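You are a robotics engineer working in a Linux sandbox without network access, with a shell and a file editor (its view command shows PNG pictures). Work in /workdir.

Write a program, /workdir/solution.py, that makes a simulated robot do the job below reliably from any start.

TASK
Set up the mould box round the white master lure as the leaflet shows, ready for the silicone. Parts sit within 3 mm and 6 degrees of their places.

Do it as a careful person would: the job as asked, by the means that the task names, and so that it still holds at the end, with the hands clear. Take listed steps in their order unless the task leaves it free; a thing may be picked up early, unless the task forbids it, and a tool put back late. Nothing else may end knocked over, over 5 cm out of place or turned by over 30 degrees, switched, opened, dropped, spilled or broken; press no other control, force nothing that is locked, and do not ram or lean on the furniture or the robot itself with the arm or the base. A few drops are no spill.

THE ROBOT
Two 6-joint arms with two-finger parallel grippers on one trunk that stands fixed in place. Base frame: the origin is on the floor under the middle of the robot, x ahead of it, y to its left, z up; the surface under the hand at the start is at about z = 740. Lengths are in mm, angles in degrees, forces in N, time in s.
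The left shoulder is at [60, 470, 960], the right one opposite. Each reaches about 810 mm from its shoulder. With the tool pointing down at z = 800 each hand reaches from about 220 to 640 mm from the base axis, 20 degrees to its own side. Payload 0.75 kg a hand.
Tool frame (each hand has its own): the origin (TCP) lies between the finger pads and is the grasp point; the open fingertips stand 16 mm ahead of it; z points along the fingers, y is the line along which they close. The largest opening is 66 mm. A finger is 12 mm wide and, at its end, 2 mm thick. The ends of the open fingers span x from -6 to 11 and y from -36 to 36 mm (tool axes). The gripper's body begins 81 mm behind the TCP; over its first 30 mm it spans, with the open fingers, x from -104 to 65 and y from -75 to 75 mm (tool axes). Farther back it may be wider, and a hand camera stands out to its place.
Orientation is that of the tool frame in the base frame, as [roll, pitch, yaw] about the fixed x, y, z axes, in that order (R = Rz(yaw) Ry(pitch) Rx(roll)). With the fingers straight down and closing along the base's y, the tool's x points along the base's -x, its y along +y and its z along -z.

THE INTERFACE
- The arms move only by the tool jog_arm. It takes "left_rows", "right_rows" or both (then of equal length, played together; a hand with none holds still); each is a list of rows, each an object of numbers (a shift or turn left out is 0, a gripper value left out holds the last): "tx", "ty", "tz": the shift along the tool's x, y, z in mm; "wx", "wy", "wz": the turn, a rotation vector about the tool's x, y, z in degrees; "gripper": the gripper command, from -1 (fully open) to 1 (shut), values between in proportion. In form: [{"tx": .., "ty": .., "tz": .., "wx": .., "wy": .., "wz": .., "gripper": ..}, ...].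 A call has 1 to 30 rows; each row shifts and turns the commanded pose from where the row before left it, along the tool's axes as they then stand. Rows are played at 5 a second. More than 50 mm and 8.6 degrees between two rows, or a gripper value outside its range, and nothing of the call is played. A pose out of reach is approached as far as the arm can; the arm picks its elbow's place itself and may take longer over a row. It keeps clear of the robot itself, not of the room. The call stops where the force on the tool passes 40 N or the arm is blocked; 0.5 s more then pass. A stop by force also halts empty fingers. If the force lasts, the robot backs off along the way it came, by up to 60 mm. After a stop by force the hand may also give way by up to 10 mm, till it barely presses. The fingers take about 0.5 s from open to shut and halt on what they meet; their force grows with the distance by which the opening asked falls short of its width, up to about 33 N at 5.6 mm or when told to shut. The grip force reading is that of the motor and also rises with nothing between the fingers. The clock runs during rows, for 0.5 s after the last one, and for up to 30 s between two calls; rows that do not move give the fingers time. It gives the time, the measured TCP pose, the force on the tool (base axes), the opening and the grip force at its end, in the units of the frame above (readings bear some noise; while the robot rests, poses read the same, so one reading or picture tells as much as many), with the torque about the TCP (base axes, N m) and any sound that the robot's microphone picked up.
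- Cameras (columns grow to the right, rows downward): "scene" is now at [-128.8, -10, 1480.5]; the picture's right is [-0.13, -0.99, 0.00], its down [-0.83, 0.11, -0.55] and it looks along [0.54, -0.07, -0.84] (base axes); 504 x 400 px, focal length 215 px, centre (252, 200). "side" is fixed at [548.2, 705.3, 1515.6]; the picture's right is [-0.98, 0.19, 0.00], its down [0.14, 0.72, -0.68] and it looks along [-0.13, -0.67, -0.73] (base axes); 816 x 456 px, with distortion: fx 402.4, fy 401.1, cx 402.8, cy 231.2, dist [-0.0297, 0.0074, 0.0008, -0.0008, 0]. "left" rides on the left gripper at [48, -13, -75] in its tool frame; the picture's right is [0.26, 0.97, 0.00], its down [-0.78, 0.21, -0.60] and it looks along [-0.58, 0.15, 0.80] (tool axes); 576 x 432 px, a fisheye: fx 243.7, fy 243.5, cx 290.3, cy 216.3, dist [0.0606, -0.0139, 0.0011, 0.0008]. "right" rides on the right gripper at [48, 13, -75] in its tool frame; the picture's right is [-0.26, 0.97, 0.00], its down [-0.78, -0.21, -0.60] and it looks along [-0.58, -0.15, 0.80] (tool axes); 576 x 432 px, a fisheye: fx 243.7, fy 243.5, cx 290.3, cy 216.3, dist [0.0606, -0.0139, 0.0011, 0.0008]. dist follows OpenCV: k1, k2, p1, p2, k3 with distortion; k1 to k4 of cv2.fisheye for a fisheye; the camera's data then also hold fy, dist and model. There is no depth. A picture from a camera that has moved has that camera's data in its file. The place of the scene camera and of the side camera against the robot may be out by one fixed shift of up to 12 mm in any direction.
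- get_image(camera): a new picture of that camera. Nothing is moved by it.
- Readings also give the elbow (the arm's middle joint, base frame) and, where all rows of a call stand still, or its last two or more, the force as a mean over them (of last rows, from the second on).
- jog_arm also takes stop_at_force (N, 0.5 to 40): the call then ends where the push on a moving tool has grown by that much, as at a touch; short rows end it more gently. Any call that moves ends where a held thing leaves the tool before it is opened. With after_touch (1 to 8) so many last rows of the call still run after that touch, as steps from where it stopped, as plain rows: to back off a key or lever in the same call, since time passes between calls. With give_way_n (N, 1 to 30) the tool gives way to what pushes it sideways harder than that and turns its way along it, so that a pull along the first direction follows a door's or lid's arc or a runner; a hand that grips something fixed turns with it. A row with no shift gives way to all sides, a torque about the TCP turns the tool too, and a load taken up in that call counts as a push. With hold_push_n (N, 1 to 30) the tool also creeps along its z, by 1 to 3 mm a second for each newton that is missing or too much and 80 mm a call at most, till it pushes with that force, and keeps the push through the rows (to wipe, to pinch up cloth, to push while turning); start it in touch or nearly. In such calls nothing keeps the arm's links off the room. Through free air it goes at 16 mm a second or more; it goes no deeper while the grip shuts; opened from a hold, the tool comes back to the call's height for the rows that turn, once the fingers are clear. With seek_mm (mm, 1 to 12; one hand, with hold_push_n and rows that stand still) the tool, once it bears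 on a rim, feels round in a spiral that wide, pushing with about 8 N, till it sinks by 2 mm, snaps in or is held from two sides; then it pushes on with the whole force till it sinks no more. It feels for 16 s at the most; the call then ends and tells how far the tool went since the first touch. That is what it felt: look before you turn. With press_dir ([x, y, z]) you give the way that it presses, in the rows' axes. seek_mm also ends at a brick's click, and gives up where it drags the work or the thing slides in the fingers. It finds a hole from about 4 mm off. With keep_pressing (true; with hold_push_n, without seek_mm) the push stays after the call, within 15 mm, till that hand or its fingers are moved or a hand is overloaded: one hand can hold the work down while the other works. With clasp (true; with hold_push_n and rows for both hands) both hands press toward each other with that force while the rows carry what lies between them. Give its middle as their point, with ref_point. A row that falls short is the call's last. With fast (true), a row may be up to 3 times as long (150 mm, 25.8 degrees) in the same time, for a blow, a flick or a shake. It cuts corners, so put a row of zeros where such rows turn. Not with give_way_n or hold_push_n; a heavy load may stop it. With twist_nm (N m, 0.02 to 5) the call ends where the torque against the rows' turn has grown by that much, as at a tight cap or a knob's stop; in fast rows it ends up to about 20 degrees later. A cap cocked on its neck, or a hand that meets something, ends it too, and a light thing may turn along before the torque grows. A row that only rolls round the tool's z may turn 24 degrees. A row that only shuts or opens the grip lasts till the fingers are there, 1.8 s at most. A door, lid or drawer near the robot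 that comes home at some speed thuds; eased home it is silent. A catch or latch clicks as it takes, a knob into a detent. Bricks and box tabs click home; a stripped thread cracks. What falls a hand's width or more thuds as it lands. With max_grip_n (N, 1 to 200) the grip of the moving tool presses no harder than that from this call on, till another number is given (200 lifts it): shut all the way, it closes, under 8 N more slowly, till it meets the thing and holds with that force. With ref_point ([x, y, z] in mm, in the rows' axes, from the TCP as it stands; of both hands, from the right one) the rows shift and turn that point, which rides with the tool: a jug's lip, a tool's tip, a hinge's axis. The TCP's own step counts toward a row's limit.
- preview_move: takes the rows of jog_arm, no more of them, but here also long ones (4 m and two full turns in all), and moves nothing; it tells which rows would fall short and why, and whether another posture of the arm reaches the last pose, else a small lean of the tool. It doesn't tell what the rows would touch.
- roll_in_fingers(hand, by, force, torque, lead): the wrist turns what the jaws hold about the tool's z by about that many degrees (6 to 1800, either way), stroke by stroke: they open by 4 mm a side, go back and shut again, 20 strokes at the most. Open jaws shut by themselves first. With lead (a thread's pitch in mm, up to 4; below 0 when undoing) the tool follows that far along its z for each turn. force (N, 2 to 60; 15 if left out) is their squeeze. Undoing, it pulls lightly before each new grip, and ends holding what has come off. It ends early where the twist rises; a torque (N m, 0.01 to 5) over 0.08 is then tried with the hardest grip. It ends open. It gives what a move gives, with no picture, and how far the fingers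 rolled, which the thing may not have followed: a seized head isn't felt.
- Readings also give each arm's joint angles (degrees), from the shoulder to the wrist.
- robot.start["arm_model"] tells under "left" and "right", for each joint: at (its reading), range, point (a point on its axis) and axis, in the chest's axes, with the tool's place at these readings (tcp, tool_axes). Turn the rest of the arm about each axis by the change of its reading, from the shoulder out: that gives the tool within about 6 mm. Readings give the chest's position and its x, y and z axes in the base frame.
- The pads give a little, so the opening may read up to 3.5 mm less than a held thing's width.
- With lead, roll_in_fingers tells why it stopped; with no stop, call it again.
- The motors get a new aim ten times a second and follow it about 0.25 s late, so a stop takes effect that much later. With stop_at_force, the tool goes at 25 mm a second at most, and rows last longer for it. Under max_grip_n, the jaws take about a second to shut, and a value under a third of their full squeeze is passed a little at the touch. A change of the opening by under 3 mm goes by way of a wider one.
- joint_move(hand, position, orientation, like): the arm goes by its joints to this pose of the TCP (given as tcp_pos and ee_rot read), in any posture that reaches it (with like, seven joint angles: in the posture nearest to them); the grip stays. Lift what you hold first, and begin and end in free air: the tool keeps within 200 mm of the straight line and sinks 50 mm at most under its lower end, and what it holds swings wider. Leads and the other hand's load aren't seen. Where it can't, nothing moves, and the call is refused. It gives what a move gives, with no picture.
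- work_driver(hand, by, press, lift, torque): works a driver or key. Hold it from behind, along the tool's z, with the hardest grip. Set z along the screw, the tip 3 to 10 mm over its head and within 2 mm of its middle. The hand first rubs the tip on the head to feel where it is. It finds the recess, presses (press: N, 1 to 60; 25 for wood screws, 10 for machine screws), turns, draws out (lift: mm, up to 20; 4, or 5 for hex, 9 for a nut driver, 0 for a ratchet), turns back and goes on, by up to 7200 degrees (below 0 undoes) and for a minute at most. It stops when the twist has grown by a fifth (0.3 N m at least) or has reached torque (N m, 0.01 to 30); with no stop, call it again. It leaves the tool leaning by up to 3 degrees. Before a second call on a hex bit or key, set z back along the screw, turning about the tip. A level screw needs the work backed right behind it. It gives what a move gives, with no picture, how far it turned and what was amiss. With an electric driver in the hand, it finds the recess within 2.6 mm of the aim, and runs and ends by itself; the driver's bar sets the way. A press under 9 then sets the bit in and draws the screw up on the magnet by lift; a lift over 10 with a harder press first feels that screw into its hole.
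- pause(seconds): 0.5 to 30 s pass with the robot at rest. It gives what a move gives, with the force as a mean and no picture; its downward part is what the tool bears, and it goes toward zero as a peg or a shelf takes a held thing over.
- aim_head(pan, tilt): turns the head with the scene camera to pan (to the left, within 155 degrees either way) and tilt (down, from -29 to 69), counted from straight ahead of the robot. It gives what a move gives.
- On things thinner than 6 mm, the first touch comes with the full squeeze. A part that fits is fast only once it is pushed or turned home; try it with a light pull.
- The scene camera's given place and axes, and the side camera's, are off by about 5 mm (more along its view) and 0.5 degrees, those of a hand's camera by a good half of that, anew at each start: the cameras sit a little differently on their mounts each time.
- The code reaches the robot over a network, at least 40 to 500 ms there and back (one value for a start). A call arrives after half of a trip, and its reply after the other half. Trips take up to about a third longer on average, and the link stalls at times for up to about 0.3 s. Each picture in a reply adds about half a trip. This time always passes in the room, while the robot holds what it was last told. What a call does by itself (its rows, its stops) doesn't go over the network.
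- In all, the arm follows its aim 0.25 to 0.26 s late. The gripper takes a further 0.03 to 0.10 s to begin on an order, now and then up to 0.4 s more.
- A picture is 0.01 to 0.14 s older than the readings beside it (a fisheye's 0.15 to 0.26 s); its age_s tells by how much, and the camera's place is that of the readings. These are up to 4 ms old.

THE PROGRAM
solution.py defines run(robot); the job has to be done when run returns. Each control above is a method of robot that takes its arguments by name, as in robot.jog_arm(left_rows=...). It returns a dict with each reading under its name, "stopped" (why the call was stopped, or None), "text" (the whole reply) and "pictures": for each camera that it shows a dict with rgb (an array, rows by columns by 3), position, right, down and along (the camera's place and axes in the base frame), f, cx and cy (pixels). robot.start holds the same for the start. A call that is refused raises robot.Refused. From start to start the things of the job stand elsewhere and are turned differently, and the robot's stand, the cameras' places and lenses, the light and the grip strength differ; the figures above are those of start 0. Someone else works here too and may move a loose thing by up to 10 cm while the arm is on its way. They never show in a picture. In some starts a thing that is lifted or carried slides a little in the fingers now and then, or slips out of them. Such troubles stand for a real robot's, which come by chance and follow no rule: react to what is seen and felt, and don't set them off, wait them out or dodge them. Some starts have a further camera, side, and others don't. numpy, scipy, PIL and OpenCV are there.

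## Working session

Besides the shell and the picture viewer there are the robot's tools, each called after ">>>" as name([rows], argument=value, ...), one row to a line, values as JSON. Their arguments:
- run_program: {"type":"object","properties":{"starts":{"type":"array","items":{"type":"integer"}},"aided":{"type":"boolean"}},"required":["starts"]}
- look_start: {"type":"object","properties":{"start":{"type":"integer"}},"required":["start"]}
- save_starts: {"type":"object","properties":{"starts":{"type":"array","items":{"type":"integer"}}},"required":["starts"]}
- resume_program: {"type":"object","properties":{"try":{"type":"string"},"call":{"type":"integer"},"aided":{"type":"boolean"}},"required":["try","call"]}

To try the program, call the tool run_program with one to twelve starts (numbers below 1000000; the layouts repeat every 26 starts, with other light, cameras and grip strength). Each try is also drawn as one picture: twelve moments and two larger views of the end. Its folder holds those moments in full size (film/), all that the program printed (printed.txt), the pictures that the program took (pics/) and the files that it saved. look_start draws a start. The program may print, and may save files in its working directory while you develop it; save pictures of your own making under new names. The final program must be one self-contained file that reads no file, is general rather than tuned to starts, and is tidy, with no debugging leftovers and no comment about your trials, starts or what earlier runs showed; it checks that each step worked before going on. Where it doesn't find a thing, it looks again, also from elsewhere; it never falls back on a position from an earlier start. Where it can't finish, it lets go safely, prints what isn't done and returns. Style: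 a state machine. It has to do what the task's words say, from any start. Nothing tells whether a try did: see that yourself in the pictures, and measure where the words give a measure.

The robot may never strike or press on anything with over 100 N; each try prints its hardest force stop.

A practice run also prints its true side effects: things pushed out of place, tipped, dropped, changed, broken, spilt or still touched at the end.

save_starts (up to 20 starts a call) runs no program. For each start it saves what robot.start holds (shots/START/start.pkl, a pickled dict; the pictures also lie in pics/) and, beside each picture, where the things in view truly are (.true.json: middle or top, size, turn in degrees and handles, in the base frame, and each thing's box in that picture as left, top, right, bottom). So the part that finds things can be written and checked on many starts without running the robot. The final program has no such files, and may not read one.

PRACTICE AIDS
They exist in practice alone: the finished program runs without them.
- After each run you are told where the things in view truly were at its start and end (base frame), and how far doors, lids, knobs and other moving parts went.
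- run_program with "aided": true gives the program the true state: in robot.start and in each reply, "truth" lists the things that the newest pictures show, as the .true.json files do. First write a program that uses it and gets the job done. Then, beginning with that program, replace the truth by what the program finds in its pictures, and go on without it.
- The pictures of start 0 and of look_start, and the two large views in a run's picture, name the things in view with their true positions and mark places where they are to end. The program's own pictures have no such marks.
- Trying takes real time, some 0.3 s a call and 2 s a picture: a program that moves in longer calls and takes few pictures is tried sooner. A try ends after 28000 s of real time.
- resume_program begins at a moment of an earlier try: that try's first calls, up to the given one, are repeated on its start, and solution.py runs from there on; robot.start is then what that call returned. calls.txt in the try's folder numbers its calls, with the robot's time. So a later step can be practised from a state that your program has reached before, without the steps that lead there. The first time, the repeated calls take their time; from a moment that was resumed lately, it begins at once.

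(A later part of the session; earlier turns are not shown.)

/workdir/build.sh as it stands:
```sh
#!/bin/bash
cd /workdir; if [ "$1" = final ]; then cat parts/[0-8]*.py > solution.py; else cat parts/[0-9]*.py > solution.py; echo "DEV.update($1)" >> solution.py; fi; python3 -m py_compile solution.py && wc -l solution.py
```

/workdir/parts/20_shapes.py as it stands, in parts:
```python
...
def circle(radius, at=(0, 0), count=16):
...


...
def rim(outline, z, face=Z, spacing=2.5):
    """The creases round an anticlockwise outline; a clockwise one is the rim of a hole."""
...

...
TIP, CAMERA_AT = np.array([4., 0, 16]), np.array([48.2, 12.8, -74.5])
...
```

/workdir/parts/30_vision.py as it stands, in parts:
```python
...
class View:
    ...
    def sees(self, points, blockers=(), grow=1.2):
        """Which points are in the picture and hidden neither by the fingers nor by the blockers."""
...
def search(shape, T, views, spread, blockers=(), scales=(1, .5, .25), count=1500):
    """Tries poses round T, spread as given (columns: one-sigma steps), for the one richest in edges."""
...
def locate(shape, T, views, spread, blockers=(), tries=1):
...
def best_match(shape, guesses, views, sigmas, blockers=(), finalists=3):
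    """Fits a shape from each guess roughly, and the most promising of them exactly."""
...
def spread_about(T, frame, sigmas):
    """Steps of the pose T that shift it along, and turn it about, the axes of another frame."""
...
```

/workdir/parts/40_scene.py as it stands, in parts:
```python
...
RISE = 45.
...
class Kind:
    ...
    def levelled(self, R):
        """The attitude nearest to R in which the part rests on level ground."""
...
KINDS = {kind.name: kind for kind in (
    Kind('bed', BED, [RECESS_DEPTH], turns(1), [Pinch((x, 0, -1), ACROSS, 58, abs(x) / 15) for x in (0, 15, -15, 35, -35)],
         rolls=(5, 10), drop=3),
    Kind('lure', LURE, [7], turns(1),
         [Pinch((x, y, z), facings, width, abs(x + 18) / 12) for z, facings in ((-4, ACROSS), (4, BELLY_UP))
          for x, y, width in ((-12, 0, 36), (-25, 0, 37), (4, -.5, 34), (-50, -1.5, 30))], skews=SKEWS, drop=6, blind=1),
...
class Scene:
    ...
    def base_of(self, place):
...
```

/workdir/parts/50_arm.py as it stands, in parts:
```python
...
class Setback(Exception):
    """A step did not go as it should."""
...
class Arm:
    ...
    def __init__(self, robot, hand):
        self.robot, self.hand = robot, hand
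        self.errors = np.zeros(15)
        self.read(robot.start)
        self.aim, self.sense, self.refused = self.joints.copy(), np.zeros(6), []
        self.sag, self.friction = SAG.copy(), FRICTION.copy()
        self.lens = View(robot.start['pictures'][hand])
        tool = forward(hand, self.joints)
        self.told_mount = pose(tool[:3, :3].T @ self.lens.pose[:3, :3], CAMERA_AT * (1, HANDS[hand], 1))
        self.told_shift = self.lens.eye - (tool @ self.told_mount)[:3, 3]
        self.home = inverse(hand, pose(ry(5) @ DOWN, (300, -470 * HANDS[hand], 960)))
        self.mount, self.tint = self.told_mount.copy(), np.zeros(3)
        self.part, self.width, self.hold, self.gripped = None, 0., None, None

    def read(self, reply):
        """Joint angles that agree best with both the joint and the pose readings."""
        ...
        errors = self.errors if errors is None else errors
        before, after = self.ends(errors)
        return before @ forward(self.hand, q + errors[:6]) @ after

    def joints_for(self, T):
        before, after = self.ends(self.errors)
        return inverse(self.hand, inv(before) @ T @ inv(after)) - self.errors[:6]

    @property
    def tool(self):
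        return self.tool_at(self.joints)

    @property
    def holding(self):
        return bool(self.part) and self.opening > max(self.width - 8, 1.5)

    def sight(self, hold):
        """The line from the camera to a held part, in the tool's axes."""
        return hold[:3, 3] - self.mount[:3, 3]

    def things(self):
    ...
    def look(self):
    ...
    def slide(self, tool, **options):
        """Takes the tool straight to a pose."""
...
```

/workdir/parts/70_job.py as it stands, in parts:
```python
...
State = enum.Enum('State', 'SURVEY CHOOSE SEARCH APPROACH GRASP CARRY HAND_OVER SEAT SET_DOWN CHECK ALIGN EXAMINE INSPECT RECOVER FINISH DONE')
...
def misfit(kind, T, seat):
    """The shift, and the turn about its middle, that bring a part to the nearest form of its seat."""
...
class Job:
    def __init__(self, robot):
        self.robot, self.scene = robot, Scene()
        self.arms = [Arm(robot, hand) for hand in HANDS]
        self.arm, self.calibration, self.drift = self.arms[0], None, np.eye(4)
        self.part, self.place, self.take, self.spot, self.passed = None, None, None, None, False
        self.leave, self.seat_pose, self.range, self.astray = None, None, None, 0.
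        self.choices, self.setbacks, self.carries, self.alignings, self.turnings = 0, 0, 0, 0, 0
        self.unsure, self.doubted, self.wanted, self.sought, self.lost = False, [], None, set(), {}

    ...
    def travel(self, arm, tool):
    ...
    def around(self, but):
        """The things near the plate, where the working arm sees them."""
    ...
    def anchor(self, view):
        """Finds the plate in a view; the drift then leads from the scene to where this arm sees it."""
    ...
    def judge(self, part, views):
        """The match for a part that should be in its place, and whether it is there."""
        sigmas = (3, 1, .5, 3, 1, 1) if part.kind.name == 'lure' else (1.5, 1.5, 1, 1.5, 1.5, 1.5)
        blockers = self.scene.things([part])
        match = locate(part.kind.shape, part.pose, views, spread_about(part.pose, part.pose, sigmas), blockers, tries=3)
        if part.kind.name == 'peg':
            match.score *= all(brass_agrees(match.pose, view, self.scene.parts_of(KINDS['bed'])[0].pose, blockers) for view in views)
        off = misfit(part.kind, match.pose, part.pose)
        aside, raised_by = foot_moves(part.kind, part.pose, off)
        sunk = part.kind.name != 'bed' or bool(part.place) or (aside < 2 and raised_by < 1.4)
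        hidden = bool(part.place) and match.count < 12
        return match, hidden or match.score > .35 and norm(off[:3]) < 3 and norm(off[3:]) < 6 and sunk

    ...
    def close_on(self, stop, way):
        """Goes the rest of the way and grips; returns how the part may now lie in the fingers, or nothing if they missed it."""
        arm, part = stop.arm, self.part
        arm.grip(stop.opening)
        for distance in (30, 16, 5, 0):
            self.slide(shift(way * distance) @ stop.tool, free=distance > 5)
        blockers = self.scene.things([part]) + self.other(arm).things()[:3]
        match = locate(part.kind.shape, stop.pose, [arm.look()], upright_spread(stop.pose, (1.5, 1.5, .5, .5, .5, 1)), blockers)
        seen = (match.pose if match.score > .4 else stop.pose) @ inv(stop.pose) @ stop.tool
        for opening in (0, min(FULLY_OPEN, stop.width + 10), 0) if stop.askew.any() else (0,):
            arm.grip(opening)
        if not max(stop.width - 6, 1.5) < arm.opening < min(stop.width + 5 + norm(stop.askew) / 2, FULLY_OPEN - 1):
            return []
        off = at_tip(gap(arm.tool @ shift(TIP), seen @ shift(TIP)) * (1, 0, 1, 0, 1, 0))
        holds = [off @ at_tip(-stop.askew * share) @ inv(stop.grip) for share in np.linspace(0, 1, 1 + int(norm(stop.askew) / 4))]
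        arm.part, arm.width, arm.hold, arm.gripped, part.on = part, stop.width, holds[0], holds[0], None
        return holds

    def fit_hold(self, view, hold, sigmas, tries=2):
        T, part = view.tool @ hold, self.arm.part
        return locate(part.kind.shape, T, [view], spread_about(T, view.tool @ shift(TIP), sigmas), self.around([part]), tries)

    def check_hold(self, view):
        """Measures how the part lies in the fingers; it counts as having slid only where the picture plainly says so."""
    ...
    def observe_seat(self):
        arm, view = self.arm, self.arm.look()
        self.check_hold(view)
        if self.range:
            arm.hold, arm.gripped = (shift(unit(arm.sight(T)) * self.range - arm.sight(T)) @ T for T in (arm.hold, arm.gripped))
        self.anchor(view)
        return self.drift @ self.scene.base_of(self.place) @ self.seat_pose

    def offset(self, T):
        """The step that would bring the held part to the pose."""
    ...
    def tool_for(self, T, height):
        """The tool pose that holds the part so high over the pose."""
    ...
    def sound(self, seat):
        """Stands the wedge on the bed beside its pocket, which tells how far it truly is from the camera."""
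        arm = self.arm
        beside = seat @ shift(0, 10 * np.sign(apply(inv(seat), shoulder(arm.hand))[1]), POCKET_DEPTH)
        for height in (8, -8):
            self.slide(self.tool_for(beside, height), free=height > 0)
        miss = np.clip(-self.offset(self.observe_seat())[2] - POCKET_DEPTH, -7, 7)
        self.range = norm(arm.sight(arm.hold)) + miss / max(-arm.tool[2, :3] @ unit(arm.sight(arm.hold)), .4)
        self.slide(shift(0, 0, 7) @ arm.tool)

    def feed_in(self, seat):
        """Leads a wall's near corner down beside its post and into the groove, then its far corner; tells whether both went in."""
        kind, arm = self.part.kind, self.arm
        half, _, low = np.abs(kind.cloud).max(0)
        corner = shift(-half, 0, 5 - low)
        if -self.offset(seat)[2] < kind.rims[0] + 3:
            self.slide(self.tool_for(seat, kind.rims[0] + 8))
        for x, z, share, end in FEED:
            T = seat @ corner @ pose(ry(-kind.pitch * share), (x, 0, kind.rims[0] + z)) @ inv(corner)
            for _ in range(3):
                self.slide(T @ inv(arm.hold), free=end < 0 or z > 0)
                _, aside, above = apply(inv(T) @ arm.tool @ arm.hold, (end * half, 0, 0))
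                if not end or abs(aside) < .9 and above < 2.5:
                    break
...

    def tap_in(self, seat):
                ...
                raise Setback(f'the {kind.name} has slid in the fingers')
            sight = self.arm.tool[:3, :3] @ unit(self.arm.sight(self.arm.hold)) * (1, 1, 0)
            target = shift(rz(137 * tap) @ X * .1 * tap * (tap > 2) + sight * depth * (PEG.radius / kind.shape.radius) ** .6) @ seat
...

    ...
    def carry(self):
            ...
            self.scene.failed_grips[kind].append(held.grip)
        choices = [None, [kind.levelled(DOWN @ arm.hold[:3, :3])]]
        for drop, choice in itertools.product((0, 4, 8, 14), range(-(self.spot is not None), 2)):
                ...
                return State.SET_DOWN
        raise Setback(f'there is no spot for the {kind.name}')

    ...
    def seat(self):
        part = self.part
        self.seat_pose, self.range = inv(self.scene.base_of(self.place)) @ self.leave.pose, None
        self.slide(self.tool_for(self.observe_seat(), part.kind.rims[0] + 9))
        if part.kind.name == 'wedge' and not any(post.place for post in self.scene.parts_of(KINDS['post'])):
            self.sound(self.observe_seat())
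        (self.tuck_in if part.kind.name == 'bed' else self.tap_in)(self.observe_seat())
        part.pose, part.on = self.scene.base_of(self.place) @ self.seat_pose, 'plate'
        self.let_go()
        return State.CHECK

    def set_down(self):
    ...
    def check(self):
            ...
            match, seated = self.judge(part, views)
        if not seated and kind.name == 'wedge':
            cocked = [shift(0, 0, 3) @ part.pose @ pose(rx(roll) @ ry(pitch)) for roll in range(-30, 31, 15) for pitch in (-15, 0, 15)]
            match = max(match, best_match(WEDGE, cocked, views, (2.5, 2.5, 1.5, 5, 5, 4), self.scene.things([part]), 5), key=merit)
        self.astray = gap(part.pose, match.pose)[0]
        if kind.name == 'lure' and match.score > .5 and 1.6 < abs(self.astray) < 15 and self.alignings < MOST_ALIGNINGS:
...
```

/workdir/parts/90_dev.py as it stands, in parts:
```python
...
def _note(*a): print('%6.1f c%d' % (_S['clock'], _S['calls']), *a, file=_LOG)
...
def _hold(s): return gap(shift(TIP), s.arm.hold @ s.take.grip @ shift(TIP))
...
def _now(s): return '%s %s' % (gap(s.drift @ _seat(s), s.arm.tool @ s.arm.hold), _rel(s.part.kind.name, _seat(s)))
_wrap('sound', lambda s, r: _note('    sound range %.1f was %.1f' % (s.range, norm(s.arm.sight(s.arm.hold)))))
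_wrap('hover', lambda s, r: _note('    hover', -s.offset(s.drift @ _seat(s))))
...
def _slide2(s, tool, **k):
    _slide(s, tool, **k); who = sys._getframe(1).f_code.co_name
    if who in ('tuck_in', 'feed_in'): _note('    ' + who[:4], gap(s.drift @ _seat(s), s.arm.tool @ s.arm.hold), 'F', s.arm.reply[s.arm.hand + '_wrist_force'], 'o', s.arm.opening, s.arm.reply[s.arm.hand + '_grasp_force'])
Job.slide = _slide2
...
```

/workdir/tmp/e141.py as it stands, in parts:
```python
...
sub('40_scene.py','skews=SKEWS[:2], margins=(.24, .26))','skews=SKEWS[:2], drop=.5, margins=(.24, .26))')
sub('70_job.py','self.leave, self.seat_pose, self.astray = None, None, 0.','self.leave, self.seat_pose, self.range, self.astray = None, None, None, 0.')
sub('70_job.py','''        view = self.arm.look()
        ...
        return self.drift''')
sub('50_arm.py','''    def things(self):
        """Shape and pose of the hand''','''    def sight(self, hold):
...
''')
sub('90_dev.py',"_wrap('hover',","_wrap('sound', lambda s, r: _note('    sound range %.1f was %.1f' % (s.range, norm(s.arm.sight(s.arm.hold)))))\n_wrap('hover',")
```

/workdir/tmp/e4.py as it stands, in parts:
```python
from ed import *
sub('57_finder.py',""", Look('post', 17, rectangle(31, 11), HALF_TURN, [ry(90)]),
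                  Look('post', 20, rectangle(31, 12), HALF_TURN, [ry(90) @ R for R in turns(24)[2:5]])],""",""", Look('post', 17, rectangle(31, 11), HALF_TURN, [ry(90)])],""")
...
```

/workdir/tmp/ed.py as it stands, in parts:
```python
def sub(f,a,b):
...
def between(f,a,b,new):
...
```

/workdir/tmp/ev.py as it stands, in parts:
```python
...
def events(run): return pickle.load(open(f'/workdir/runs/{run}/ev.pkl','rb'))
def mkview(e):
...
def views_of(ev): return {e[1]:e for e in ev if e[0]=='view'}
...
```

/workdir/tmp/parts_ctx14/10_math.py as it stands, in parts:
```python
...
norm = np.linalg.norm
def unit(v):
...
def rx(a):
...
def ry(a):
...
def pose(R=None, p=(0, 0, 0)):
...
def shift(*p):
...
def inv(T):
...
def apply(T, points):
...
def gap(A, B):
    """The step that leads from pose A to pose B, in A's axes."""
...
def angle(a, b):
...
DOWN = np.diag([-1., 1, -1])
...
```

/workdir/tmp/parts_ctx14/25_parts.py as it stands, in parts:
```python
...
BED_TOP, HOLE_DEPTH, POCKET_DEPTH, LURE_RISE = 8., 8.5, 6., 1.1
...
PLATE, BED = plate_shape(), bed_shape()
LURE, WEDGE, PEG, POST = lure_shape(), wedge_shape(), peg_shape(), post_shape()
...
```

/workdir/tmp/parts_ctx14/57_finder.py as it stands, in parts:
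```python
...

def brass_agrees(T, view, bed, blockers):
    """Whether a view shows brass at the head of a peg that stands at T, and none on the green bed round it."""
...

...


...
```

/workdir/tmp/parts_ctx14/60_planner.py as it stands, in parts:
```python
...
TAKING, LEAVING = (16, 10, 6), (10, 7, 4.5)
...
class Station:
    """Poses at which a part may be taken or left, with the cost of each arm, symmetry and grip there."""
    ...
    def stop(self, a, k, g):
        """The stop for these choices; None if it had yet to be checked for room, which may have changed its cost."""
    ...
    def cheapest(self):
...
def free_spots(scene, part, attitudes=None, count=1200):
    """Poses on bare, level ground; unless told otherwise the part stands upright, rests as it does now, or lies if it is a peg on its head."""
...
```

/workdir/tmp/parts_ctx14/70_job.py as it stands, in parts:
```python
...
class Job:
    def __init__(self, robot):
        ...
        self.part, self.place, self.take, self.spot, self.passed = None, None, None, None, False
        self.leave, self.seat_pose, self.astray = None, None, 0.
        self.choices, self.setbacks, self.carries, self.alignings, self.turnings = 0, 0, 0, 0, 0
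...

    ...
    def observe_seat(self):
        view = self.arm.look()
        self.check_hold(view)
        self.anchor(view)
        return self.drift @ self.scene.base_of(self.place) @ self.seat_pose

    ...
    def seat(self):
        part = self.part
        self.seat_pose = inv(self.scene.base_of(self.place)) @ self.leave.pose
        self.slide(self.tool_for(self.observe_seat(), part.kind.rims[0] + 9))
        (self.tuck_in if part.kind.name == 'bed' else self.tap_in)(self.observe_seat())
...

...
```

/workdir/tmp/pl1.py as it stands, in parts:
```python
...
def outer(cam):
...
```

```bash
cd /workdir/tmp; cat > w6.py <<'EOF'
from ev import *
import glob,os,re
np.set_printoptions(suppress=True,precision=1,linewidth=200,floatmode='fixed')
out=[]
for r in sorted(glob.glob('/workdir/runs/02[0-3]_start*')):
    run=os.path.basename(r); ev=events(run); V=views_of(ev)
    M={}
    for e in ev:
        if e[0]=='match':
            if e[2]=='assembly' and (( e[1],'assembly') not in M or e[5]>M[e[1],'assembly'][5]): M[e[1],'assembly']=e
            elif e[2]=='wedge': M[e[1],'wedge']=e
    # first judge views
    firsts=[]
    L=open(r+'/log.txt').read().split('\n')
    for i,l in enumerate(L):
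        if 'judge wedge' in l and 'obs p' in L[i-1]: firsts.append(int(re.search(r'obs p(\d+)',L[i-1]).group(1))+1)
    for n in firsts:
        if (n,'wedge') not in M or (n,'assembly') not in M: continue
        def placed(k):
            v=mkview(V[k]); a=M[k,'assembly']; v.pose=inv(a[4])@a[7]; return v
        v=placed(n); e=[x for x in ev if x[0]=='match' and x[1]==n and x[2]=='wedge'][0]; T=v.pose@inv(e[7])@e[3]
        tw=lambda k:[t for t in V[k][-1] if t['name']=='sprue wedge']
        t0=tw(n)[0]
        bed=T@inv(shift(83.9, 0, BED_TOP - POCKET_DEPTH + 9.5)); bl=[(BED,bed)]
        c=[]
        for k in range(n+1,n+45):
            if (k,'assembly') in M and k in V and tw(k) and abs(tw(k)[0]['tilt']-t0['tilt'])<2 and V[k][4]>20:
                w=placed(k)
                if w.sees(apply(T,KINDS['wedge'].cloud)).mean()>.95 and norm(w.eye-T[:3,3])<230 and norm(w.eye-v.eye)>30: c.append(w)
        if not c: print(run,n,'no second view', t0['tilt']); continue
        w=min(c,key=lambda w:norm(w.eye-T[:3,3]))
        tight=locate(WEDGE,T,[v,w],spread_about(T,T,(1.5,1.5,1,1.5,1.5,1.5)),bl,3)
        g=[shift(0,0,3)@T@pose(rx(a)@ry(b)) for a in range(-30,31,15) for b in (-15,0,15)]
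        m=best_match(WEDGE,g,[v,w],(2.5,2.5,1.5,5,5,4),bl,5)
        print(run,n,w.n,'d%.0f a%.0f'%(norm(w.eye-T[:3,3]),angle(w.eye-T[:3,3],v.eye-T[:3,3])),'t%d'%t0['tilt'],'tight %.2f'%tight.score,gap(T,tight.pose),'wide %+.2f'%(m.score-tight.score),gap(T,m.pose),flush=True)
EOF
python3 w6.py
```

```text
020_start26 57 92 d196 a28 t0 tight 0.59 [-0.0  0.6  1.3 -0.3  0.3  0.5] wide +0.11 [-1.5  0.1  3.0 -5.6 -8.7 -0.9]
020_start27 62 80 d170 a26 t0 tight 0.65 [-0.5  0.1  1.0 -0.1  0.2  0.2] wide +0.06 [-1.6  0.3  2.3  3.2 -4.5  0.7]
020_start28 44 84 d182 a45 t0 tight 0.77 [ 0.2  0.4  0.0 -0.1  0.6 -0.8] wide -0.07 [ 0.2  0.3  0.1 -1.8  2.5 -1.1]
020_start30 62 96 d186 a91 t0 tight 0.65 [-0.1 -0.2 -0.3  0.1  0.4  0.2] wide +0.01 [-0.1  0.0 -0.5  5.6 -4.6 -0.4]
020_start31 54 61 d181 a49 t0 tight 0.77 [-0.1  0.1  0.6 -1.5 -0.1 -0.2] wide -0.01 [-0.3  0.2  1.3 -1.7  1.8 -0.5]
020_start34 45 77 d194 a56 t0 tight 0.76 [-0.3  0.4  0.8  0.1 -0.3 -0.5] wide -0.01 [-0.7  0.3  0.9 -0.6  3.8 -0.6]
020_start35 45 no second view 0
020_start63 53 62 d118 a14 t0 tight 0.54 [-0.9  0.3  0.4 -0.4 -0.0 -0.5] wide +0.11 [-0.7 -0.0  2.9 -1.0 -0.4  0.1]
021_start21 48 66 d129 a51 t0 tight 0.57 [-2.0  0.3  1.6 -0.1 -0.8 -0.9] wide -0.03 [-0.1  0.0  0.5  0.4 10.8  1.3]
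021_start23 48 57 d135 a20 t0 tight 0.65 [-0.3  0.5 -0.5  0.1 -0.3  0.1] wide -0.06 [-0.4  0.6  1.2  7.6  2.3 -0.3]
021_start25 54 67 d123 a32 t0 tight 0.70 [-0.3  0.3  0.2 -0.8  0.4 -0.7] wide -0.01 [-0.1  0.1  0.4 -3.0 -2.1 -2.0]
021_start56 45 58 d135 a45 t0 tight 0.71 [-0.6 -0.3  0.6  0.3 -0.1 -0.9] wide +0.03 [-0.7 -0.2  0.6  1.6  0.4 -0.9]
021_start60 56 72 d129 a18 t0 tight 0.71 [ 0.5 -0.1  2.0 -0.1 -1.1  0.7] wide +0.02 [ 0.4 -0.1  3.7  2.5  1.0  0.7]
021_start74 55 68 d128 a38 t0 tight 0.64 [-0.5 -0.4  1.2 -0.1  0.4 -0.2] wide +0.02 [ 0.3 -0.2 -0.4  0.9 -3.4  0.2]
021_start76 66 107 d115 a12 t0 tight 0.44 [-0.1  1.0  0.6 -0.0  0.1  0.2] wide +0.07 [ -2.5   0.0   2.9  24.3 -19.3  -1.9]
022_start36 53 92 d145 a58 t0 tight 0.67 [-0.1 -0.3  0.3 -0.1  0.5  0.0] wide -0.01 [-0.1 -0.2  0.4  0.8  0.3  0.4]
022_start38 74 83 d155 a47 t0 tight 0.78 [ 0.7 -0.1  1.1 -0.2  0.0  0.5] wide -0.03 [ 0.8 -0.3  1.0 -1.8  0.7  0.7]
022_start40 58 95 d136 a36 t0 tight 0.73 [-0.3  0.5  1.1 -0.8 -0.7 -0.3] wide -0.10 [-0.7  0.5  1.7  2.6  1.5  0.1]
022_start43 44 45 d139 a15 t36 tight 0.37 [-1.0  4.3  1.1 -0.4 -0.4  0.6] wide +0.38 [ -0.5   3.0   3.4 -36.1  -4.2  -0.2]
022_start43 84 110 d129 a32 t0 tight 0.72 [ 0.0  0.1  1.2 -0.5 -0.5 -0.0] wide -0.16 [-3.1 -0.3  1.7 17.9 -1.9  1.6]
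022_start46 54 86 d206 a66 t0 tight 0.66 [-0.1 -0.5  0.4 -0.9 -0.1  0.1] wide -0.02 [-1.7 -0.4  2.8 -2.8 10.6  2.3]
022_start79 58 102 d135 a31 t0 tight 0.75 [-0.3  0.2  1.1  0.4 -0.7  0.8] wide -0.02 [-0.4  0.3  1.5  1.1 -0.4  0.9]
022_start82 50 63 d128 a39 t0 tight 0.71 [-0.4  0.2  0.5 -0.6 -0.8  0.2] wide -0.01 [-0.4  0.2  0.6 -1.8 -0.3  0.7]
022_start86 48 72 d133 a24 t0 tight 0.62 [-0.6 -0.5  1.9  0.6 -0.6 -0.3] wide -0.05 [-0.3 -0.2  3.1  2.3  3.4 -0.1]
023_start107 65 73 d124 a33 t0 tight 0.46 [ 0.0  0.0  1.1 -0.0  0.6  0.7] wide +0.14 [ 0.1  0.0  1.6 -0.9  7.5 -1.5]
023_start110 115 123 d137 a48 t0 tight 0.65 [ 0.4  0.2  0.1 -0.5 -1.0  0.4] wide +0.01 [ 0.4  0.2  0.1  0.1 -0.9  0.2]
023_start116 44 65 d152 a55 t0 tight 0.66 [-0.1  0.0  0.8  0.6  0.4  0.1] wide +0.06 [ 0.5  0.3  2.0  4.9 -5.4  1.0]
023_start117 45 58 d230 a48 t13 tight 0.57 [ 1.8  0.7 -0.4  0.1  0.6  0.0] wide +0.15 [-0.0  0.1  3.0 -1.5 16.1  1.0]
023_start118 53 91 d130 a29 t0 tight 0.71 [-0.8  0.4  2.0  0.9  0.5  0.1] wide +0.06 [-0.9  0.3  2.6  1.9 -1.3  0.1]
023_start120 48 84 d144 a29 t0 tight 0.52 [ 0.4 -0.4 -0.1 -0.3 -0.7  0.0] wide +0.10 [ 0.6 -0.4  0.5 -7.8 -3.5 -0.5]
023_start121 56 69 d156 a32 t14 tight 0.37 [-0.3  0.4  0.6 -0.2  0.2  0.7] wide +0.31 [  1.7   1.3   7.0  -2.0 -12.3   0.9]
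023_start121 97 131 d130 a59 t0 tight 0.67 [ 0.5  0.3 -0.4  0.7 -0.7  0.4] wide -0.01 [ 0.3  0.2 -0.4 -0.6 -0.1  0.8]
023_start124 42 81 d133 a24 t0 tight 0.69 [-0.5  1.1 -0.5  0.2  0.4  0.0] wide -0.09 [-0.8  0.1  3.5  7.8  3.6  1.5]
```

```bash
cd /workdir/tmp; cat > e142.py <<'EOF'
from ed import *
sub('70_job.py','self.leave, self.seat_pose, self.range, self.astray = None, None, None, 0.','self.leave, self.seat_pose, self.astray = None, None, 0.')
sub('70_job.py','''        arm, view = self.arm, self.arm.look()
        self.check_hold(view)
        if self.range:
            arm.hold, arm.gripped = (shift(unit(arm.sight(T)) * self.range - arm.sight(T)) @ T for T in (arm.hold, arm.gripped))
        self.anchor(view)
''','''        view = self.arm.look()
        self.check_hold(view)
        self.anchor(view)
''')
sub('50_arm.py','''    def sight(self, hold):
        """The line from the camera to a held part, in the tool's axes."""
        return hold[:3, 3] - self.mount[:3, 3]
''','''    @property
    def sight(self):
        """The direction from the camera to the held part, in the tool's axes."""
        return unit(self.hold[:3, 3] - self.mount[:3, 3])
''')
sub('50_arm.py','self.part, self.width, self.hold, self.gripped = None, 0., None, None','self.part, self.width, self.hold, self.gripped, self.sounded = None, 0., None, None, False')
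sub('70_job.py','unit(self.arm.sight(self.arm.hold)) * (1, 1, 0)','self.arm.sight * (1, 1, 0)')
sub('70_job.py','''        arm.part, arm.width, arm.hold, arm.gripped, part.on = part, stop.width, holds[0], holds[0], None
''','''        arm.part, arm.width, arm.hold, arm.gripped, arm.sounded, part.on = part, stop.width, holds[0], holds[0], False, None
''')
sub('70_job.py','''        T, part = view.tool @ hold, self.arm.part
        return locate(part.kind.shape, T, [view], spread_about(T, view.tool @ shift(TIP), sigmas), self.around([part]), tries)
''','''        T, part, sight = view.tool @ hold, self.arm.part, self.arm.sight @ hold[:3, :3]
        spread = spread_about(T, view.tool @ shift(TIP), sigmas)
        spread[:3] -= self.arm.sounded * np.outer(sight, sight @ spread[:3])
        return locate(part.kind.shape, T, [view], spread, self.around([part]), tries)
''')
between('70_job.py','        miss = np.clip(-self.offset(self.observe_seat())','    def feed_in','''        miss = np.clip(-self.offset(self.observe_seat())[2] - POCKET_DEPTH, -7, 7)
        arm.hold = arm.gripped = shift(arm.sight * miss / max(-arm.tool[2, :3] @ arm.sight, .4)) @ arm.hold
        arm.sounded = True
        self.slide(shift(0, 0, 7) @ arm.tool)

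    def wiggle(self, seat):
        """Works the wedge to and fro under a light push, so that no edge of it stays on the rim."""
        for x, y in (*circle(2.5, count=4), (0, 0)):
            self.slide(self.tool_for(seat @ shift(x, y, 0), -4), free=False)

''')
sub('70_job.py','''        self.seat_pose, self.range = inv(self.scene.base_of(self.place)) @ self.leave.pose, None
''','''        self.seat_pose = inv(self.scene.base_of(self.place)) @ self.leave.pose
''')
sub('70_job.py','''        (self.tuck_in if part.kind.name == 'bed' else self.tap_in)(self.observe_seat())
        part.pose, part.on = self.scene.base_of(self.place) @ self.seat_pose, 'plate'
''','''        (self.tuck_in if part.kind.name == 'bed' else self.tap_in)(self.observe_seat())
        part.pose, part.on = self.scene.base_of(self.place) @ self.seat_pose, 'plate'
        if part.kind.name == 'wedge':
            self.wiggle(self.drift @ part.pose)
''')
between('70_job.py',"        if not seated and kind.name == 'wedge':","        self.astray = gap(part.pose, match.pose)[0]","")
sub('70_job.py','''        off = misfit(part.kind, match.pose, part.pose)
        aside, raised_by''','''        if part.kind.name == 'wedge' and not part.place and len(views) > 1:
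            match = cocked_wedge(part.pose, match, views, blockers)
        off = misfit(part.kind, match.pose, part.pose)
        aside, raised_by''')
sub('57_finder.py','''def brass_agrees(''','''def cocked_wedge(seat, match, views, blockers):
    """The match or a plainly better one in which the wedge leans on the rim of its pocket."""
    guesses = [shift(0, 0, 3) @ seat @ pose(rx(roll) @ ry(pitch)) for roll in range(-30, 31, 15) for pitch in (-15, 0, 15)]
    rival = best_match(WEDGE, guesses, views, (2.5, 2.5, 1.5, 5, 5, 4), blockers, 5)
    return rival if rival.score > match.score + .13 and angle(rival.pose[:3, 2], Z) > 9 else match


def brass_agrees(''')
sub('90_dev.py',"_note('    sound range %.1f was %.1f' % (s.range, norm(s.arm.sight(s.arm.hold))))","_note('    sounded', _hold(s))")
sub('90_dev.py',"if who in ('tuck_in', 'feed_in')","if who in ('tuck_in', 'feed_in', 'wiggle')")
# tidy carry
between('70_job.py',"        choices = [None, [kind.levelled(DOWN","        raise Setback(f'there is no spot","""        hanging = [kind.levelled(DOWN @ arm.hold[:3, :3])]
        sources = [lambda: [self.spot], lambda: free_spots(self.scene, part), lambda: free_spots(self.scene, part, hanging)]
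        for drop, spots in itertools.product((0, 4, 8, 14), sources[self.spot is None:]):
            self.leave = Station(kind, spots(), [arm], around, LEAVING, held, drop=drop).cheapest()
            if self.leave:
                self.travel(arm, shift(0, 0, RISE) @ self.leave.tool)
                return State.SET_DOWN
""")
EOF
python3 e142.py; cd ..; ./build.sh "limit=2600"; grep -n "def seat" -A16 parts/70_job.py; grep -n "def check(" -A22 parts/70_job.py
```

```text
2505 solution.py
492:    def seat(self):
493-        part = self.part
494-        self.seat_pose = inv(self.scene.base_of(self.place)) @ self.leave.pose
495-        self.slide(self.tool_for(self.observe_seat(), part.kind.rims[0] + 9))
496-        if part.kind.name == 'wedge' and not any(post.place for post in self.scene.parts_of(KINDS['post'])):
497-            self.sound(self.observe_seat())
498-        (self.tuck_in if part.kind.name == 'bed' else self.tap_in)(self.observe_seat())
499-        part.pose, part.on = self.scene.base_of(self.place) @ self.seat_pose, 'plate'
500-        if part.kind.name == 'wedge':
501-            self.wiggle(self.drift @ part.pose)
502-        self.let_go()
503-        return State.CHECK
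504-
505-    def set_down(self):
506-        arm, spot = self.arm, self.leave.pose
507-        self.check_hold(arm.look())
508-        for height in (16, 5, -2):
514:    def check(self):
515-        part, place, kind, view = self.part, self.place, self.part.kind, self.arm.look()
516-        if not place:
517-            match = relocate(self.scene, part, [view], 3)
518-            if match.score < (.5 if kind.wall else .4):
519-                self.forget(part)
520-                raise Setback(f'the {kind.name} did not stay where it was set down')
521-            part.pose = match.pose
522-            return State.CHOOSE
523-        views = [self.on_plate(view)]
524-        match, seated = self.judge(part, views)
525-        if not seated or part.place or place.on == 'bed':
526-            view = self.look_at(apply(part.pose, kind.cloud), np.array([120, 160]) + kind.shape.radius / 2, but=[part])
527-            views = views * (kind.name == 'wedge') + [self.on_plate(view)]
528-            match, seated = self.judge(part, views)
529-        self.astray = gap(part.pose, match.pose)[0]
530-        if kind.name == 'lure' and match.score > .5 and 1.6 < abs(self.astray) < 15 and self.alignings < MOST_ALIGNINGS:
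531-            return State.ALIGN
532-        if not seated and part.place and match.score > .5 and not taking_station(self.scene, self.arms, part).cheapest():
533-            print(f'Not done: the {kind.name} sits badly, where the fingers cannot get at it.')
534-        elif not seated:
535-            self.take_back(part, match)
536-            raise Setback(f'the {kind.name} does not sit in its place')
```

```bash
cd /workdir; ./build.sh "limit=900, skip=('peg','post','long wall','short wall')"
```

```text
2505 solution.py
```

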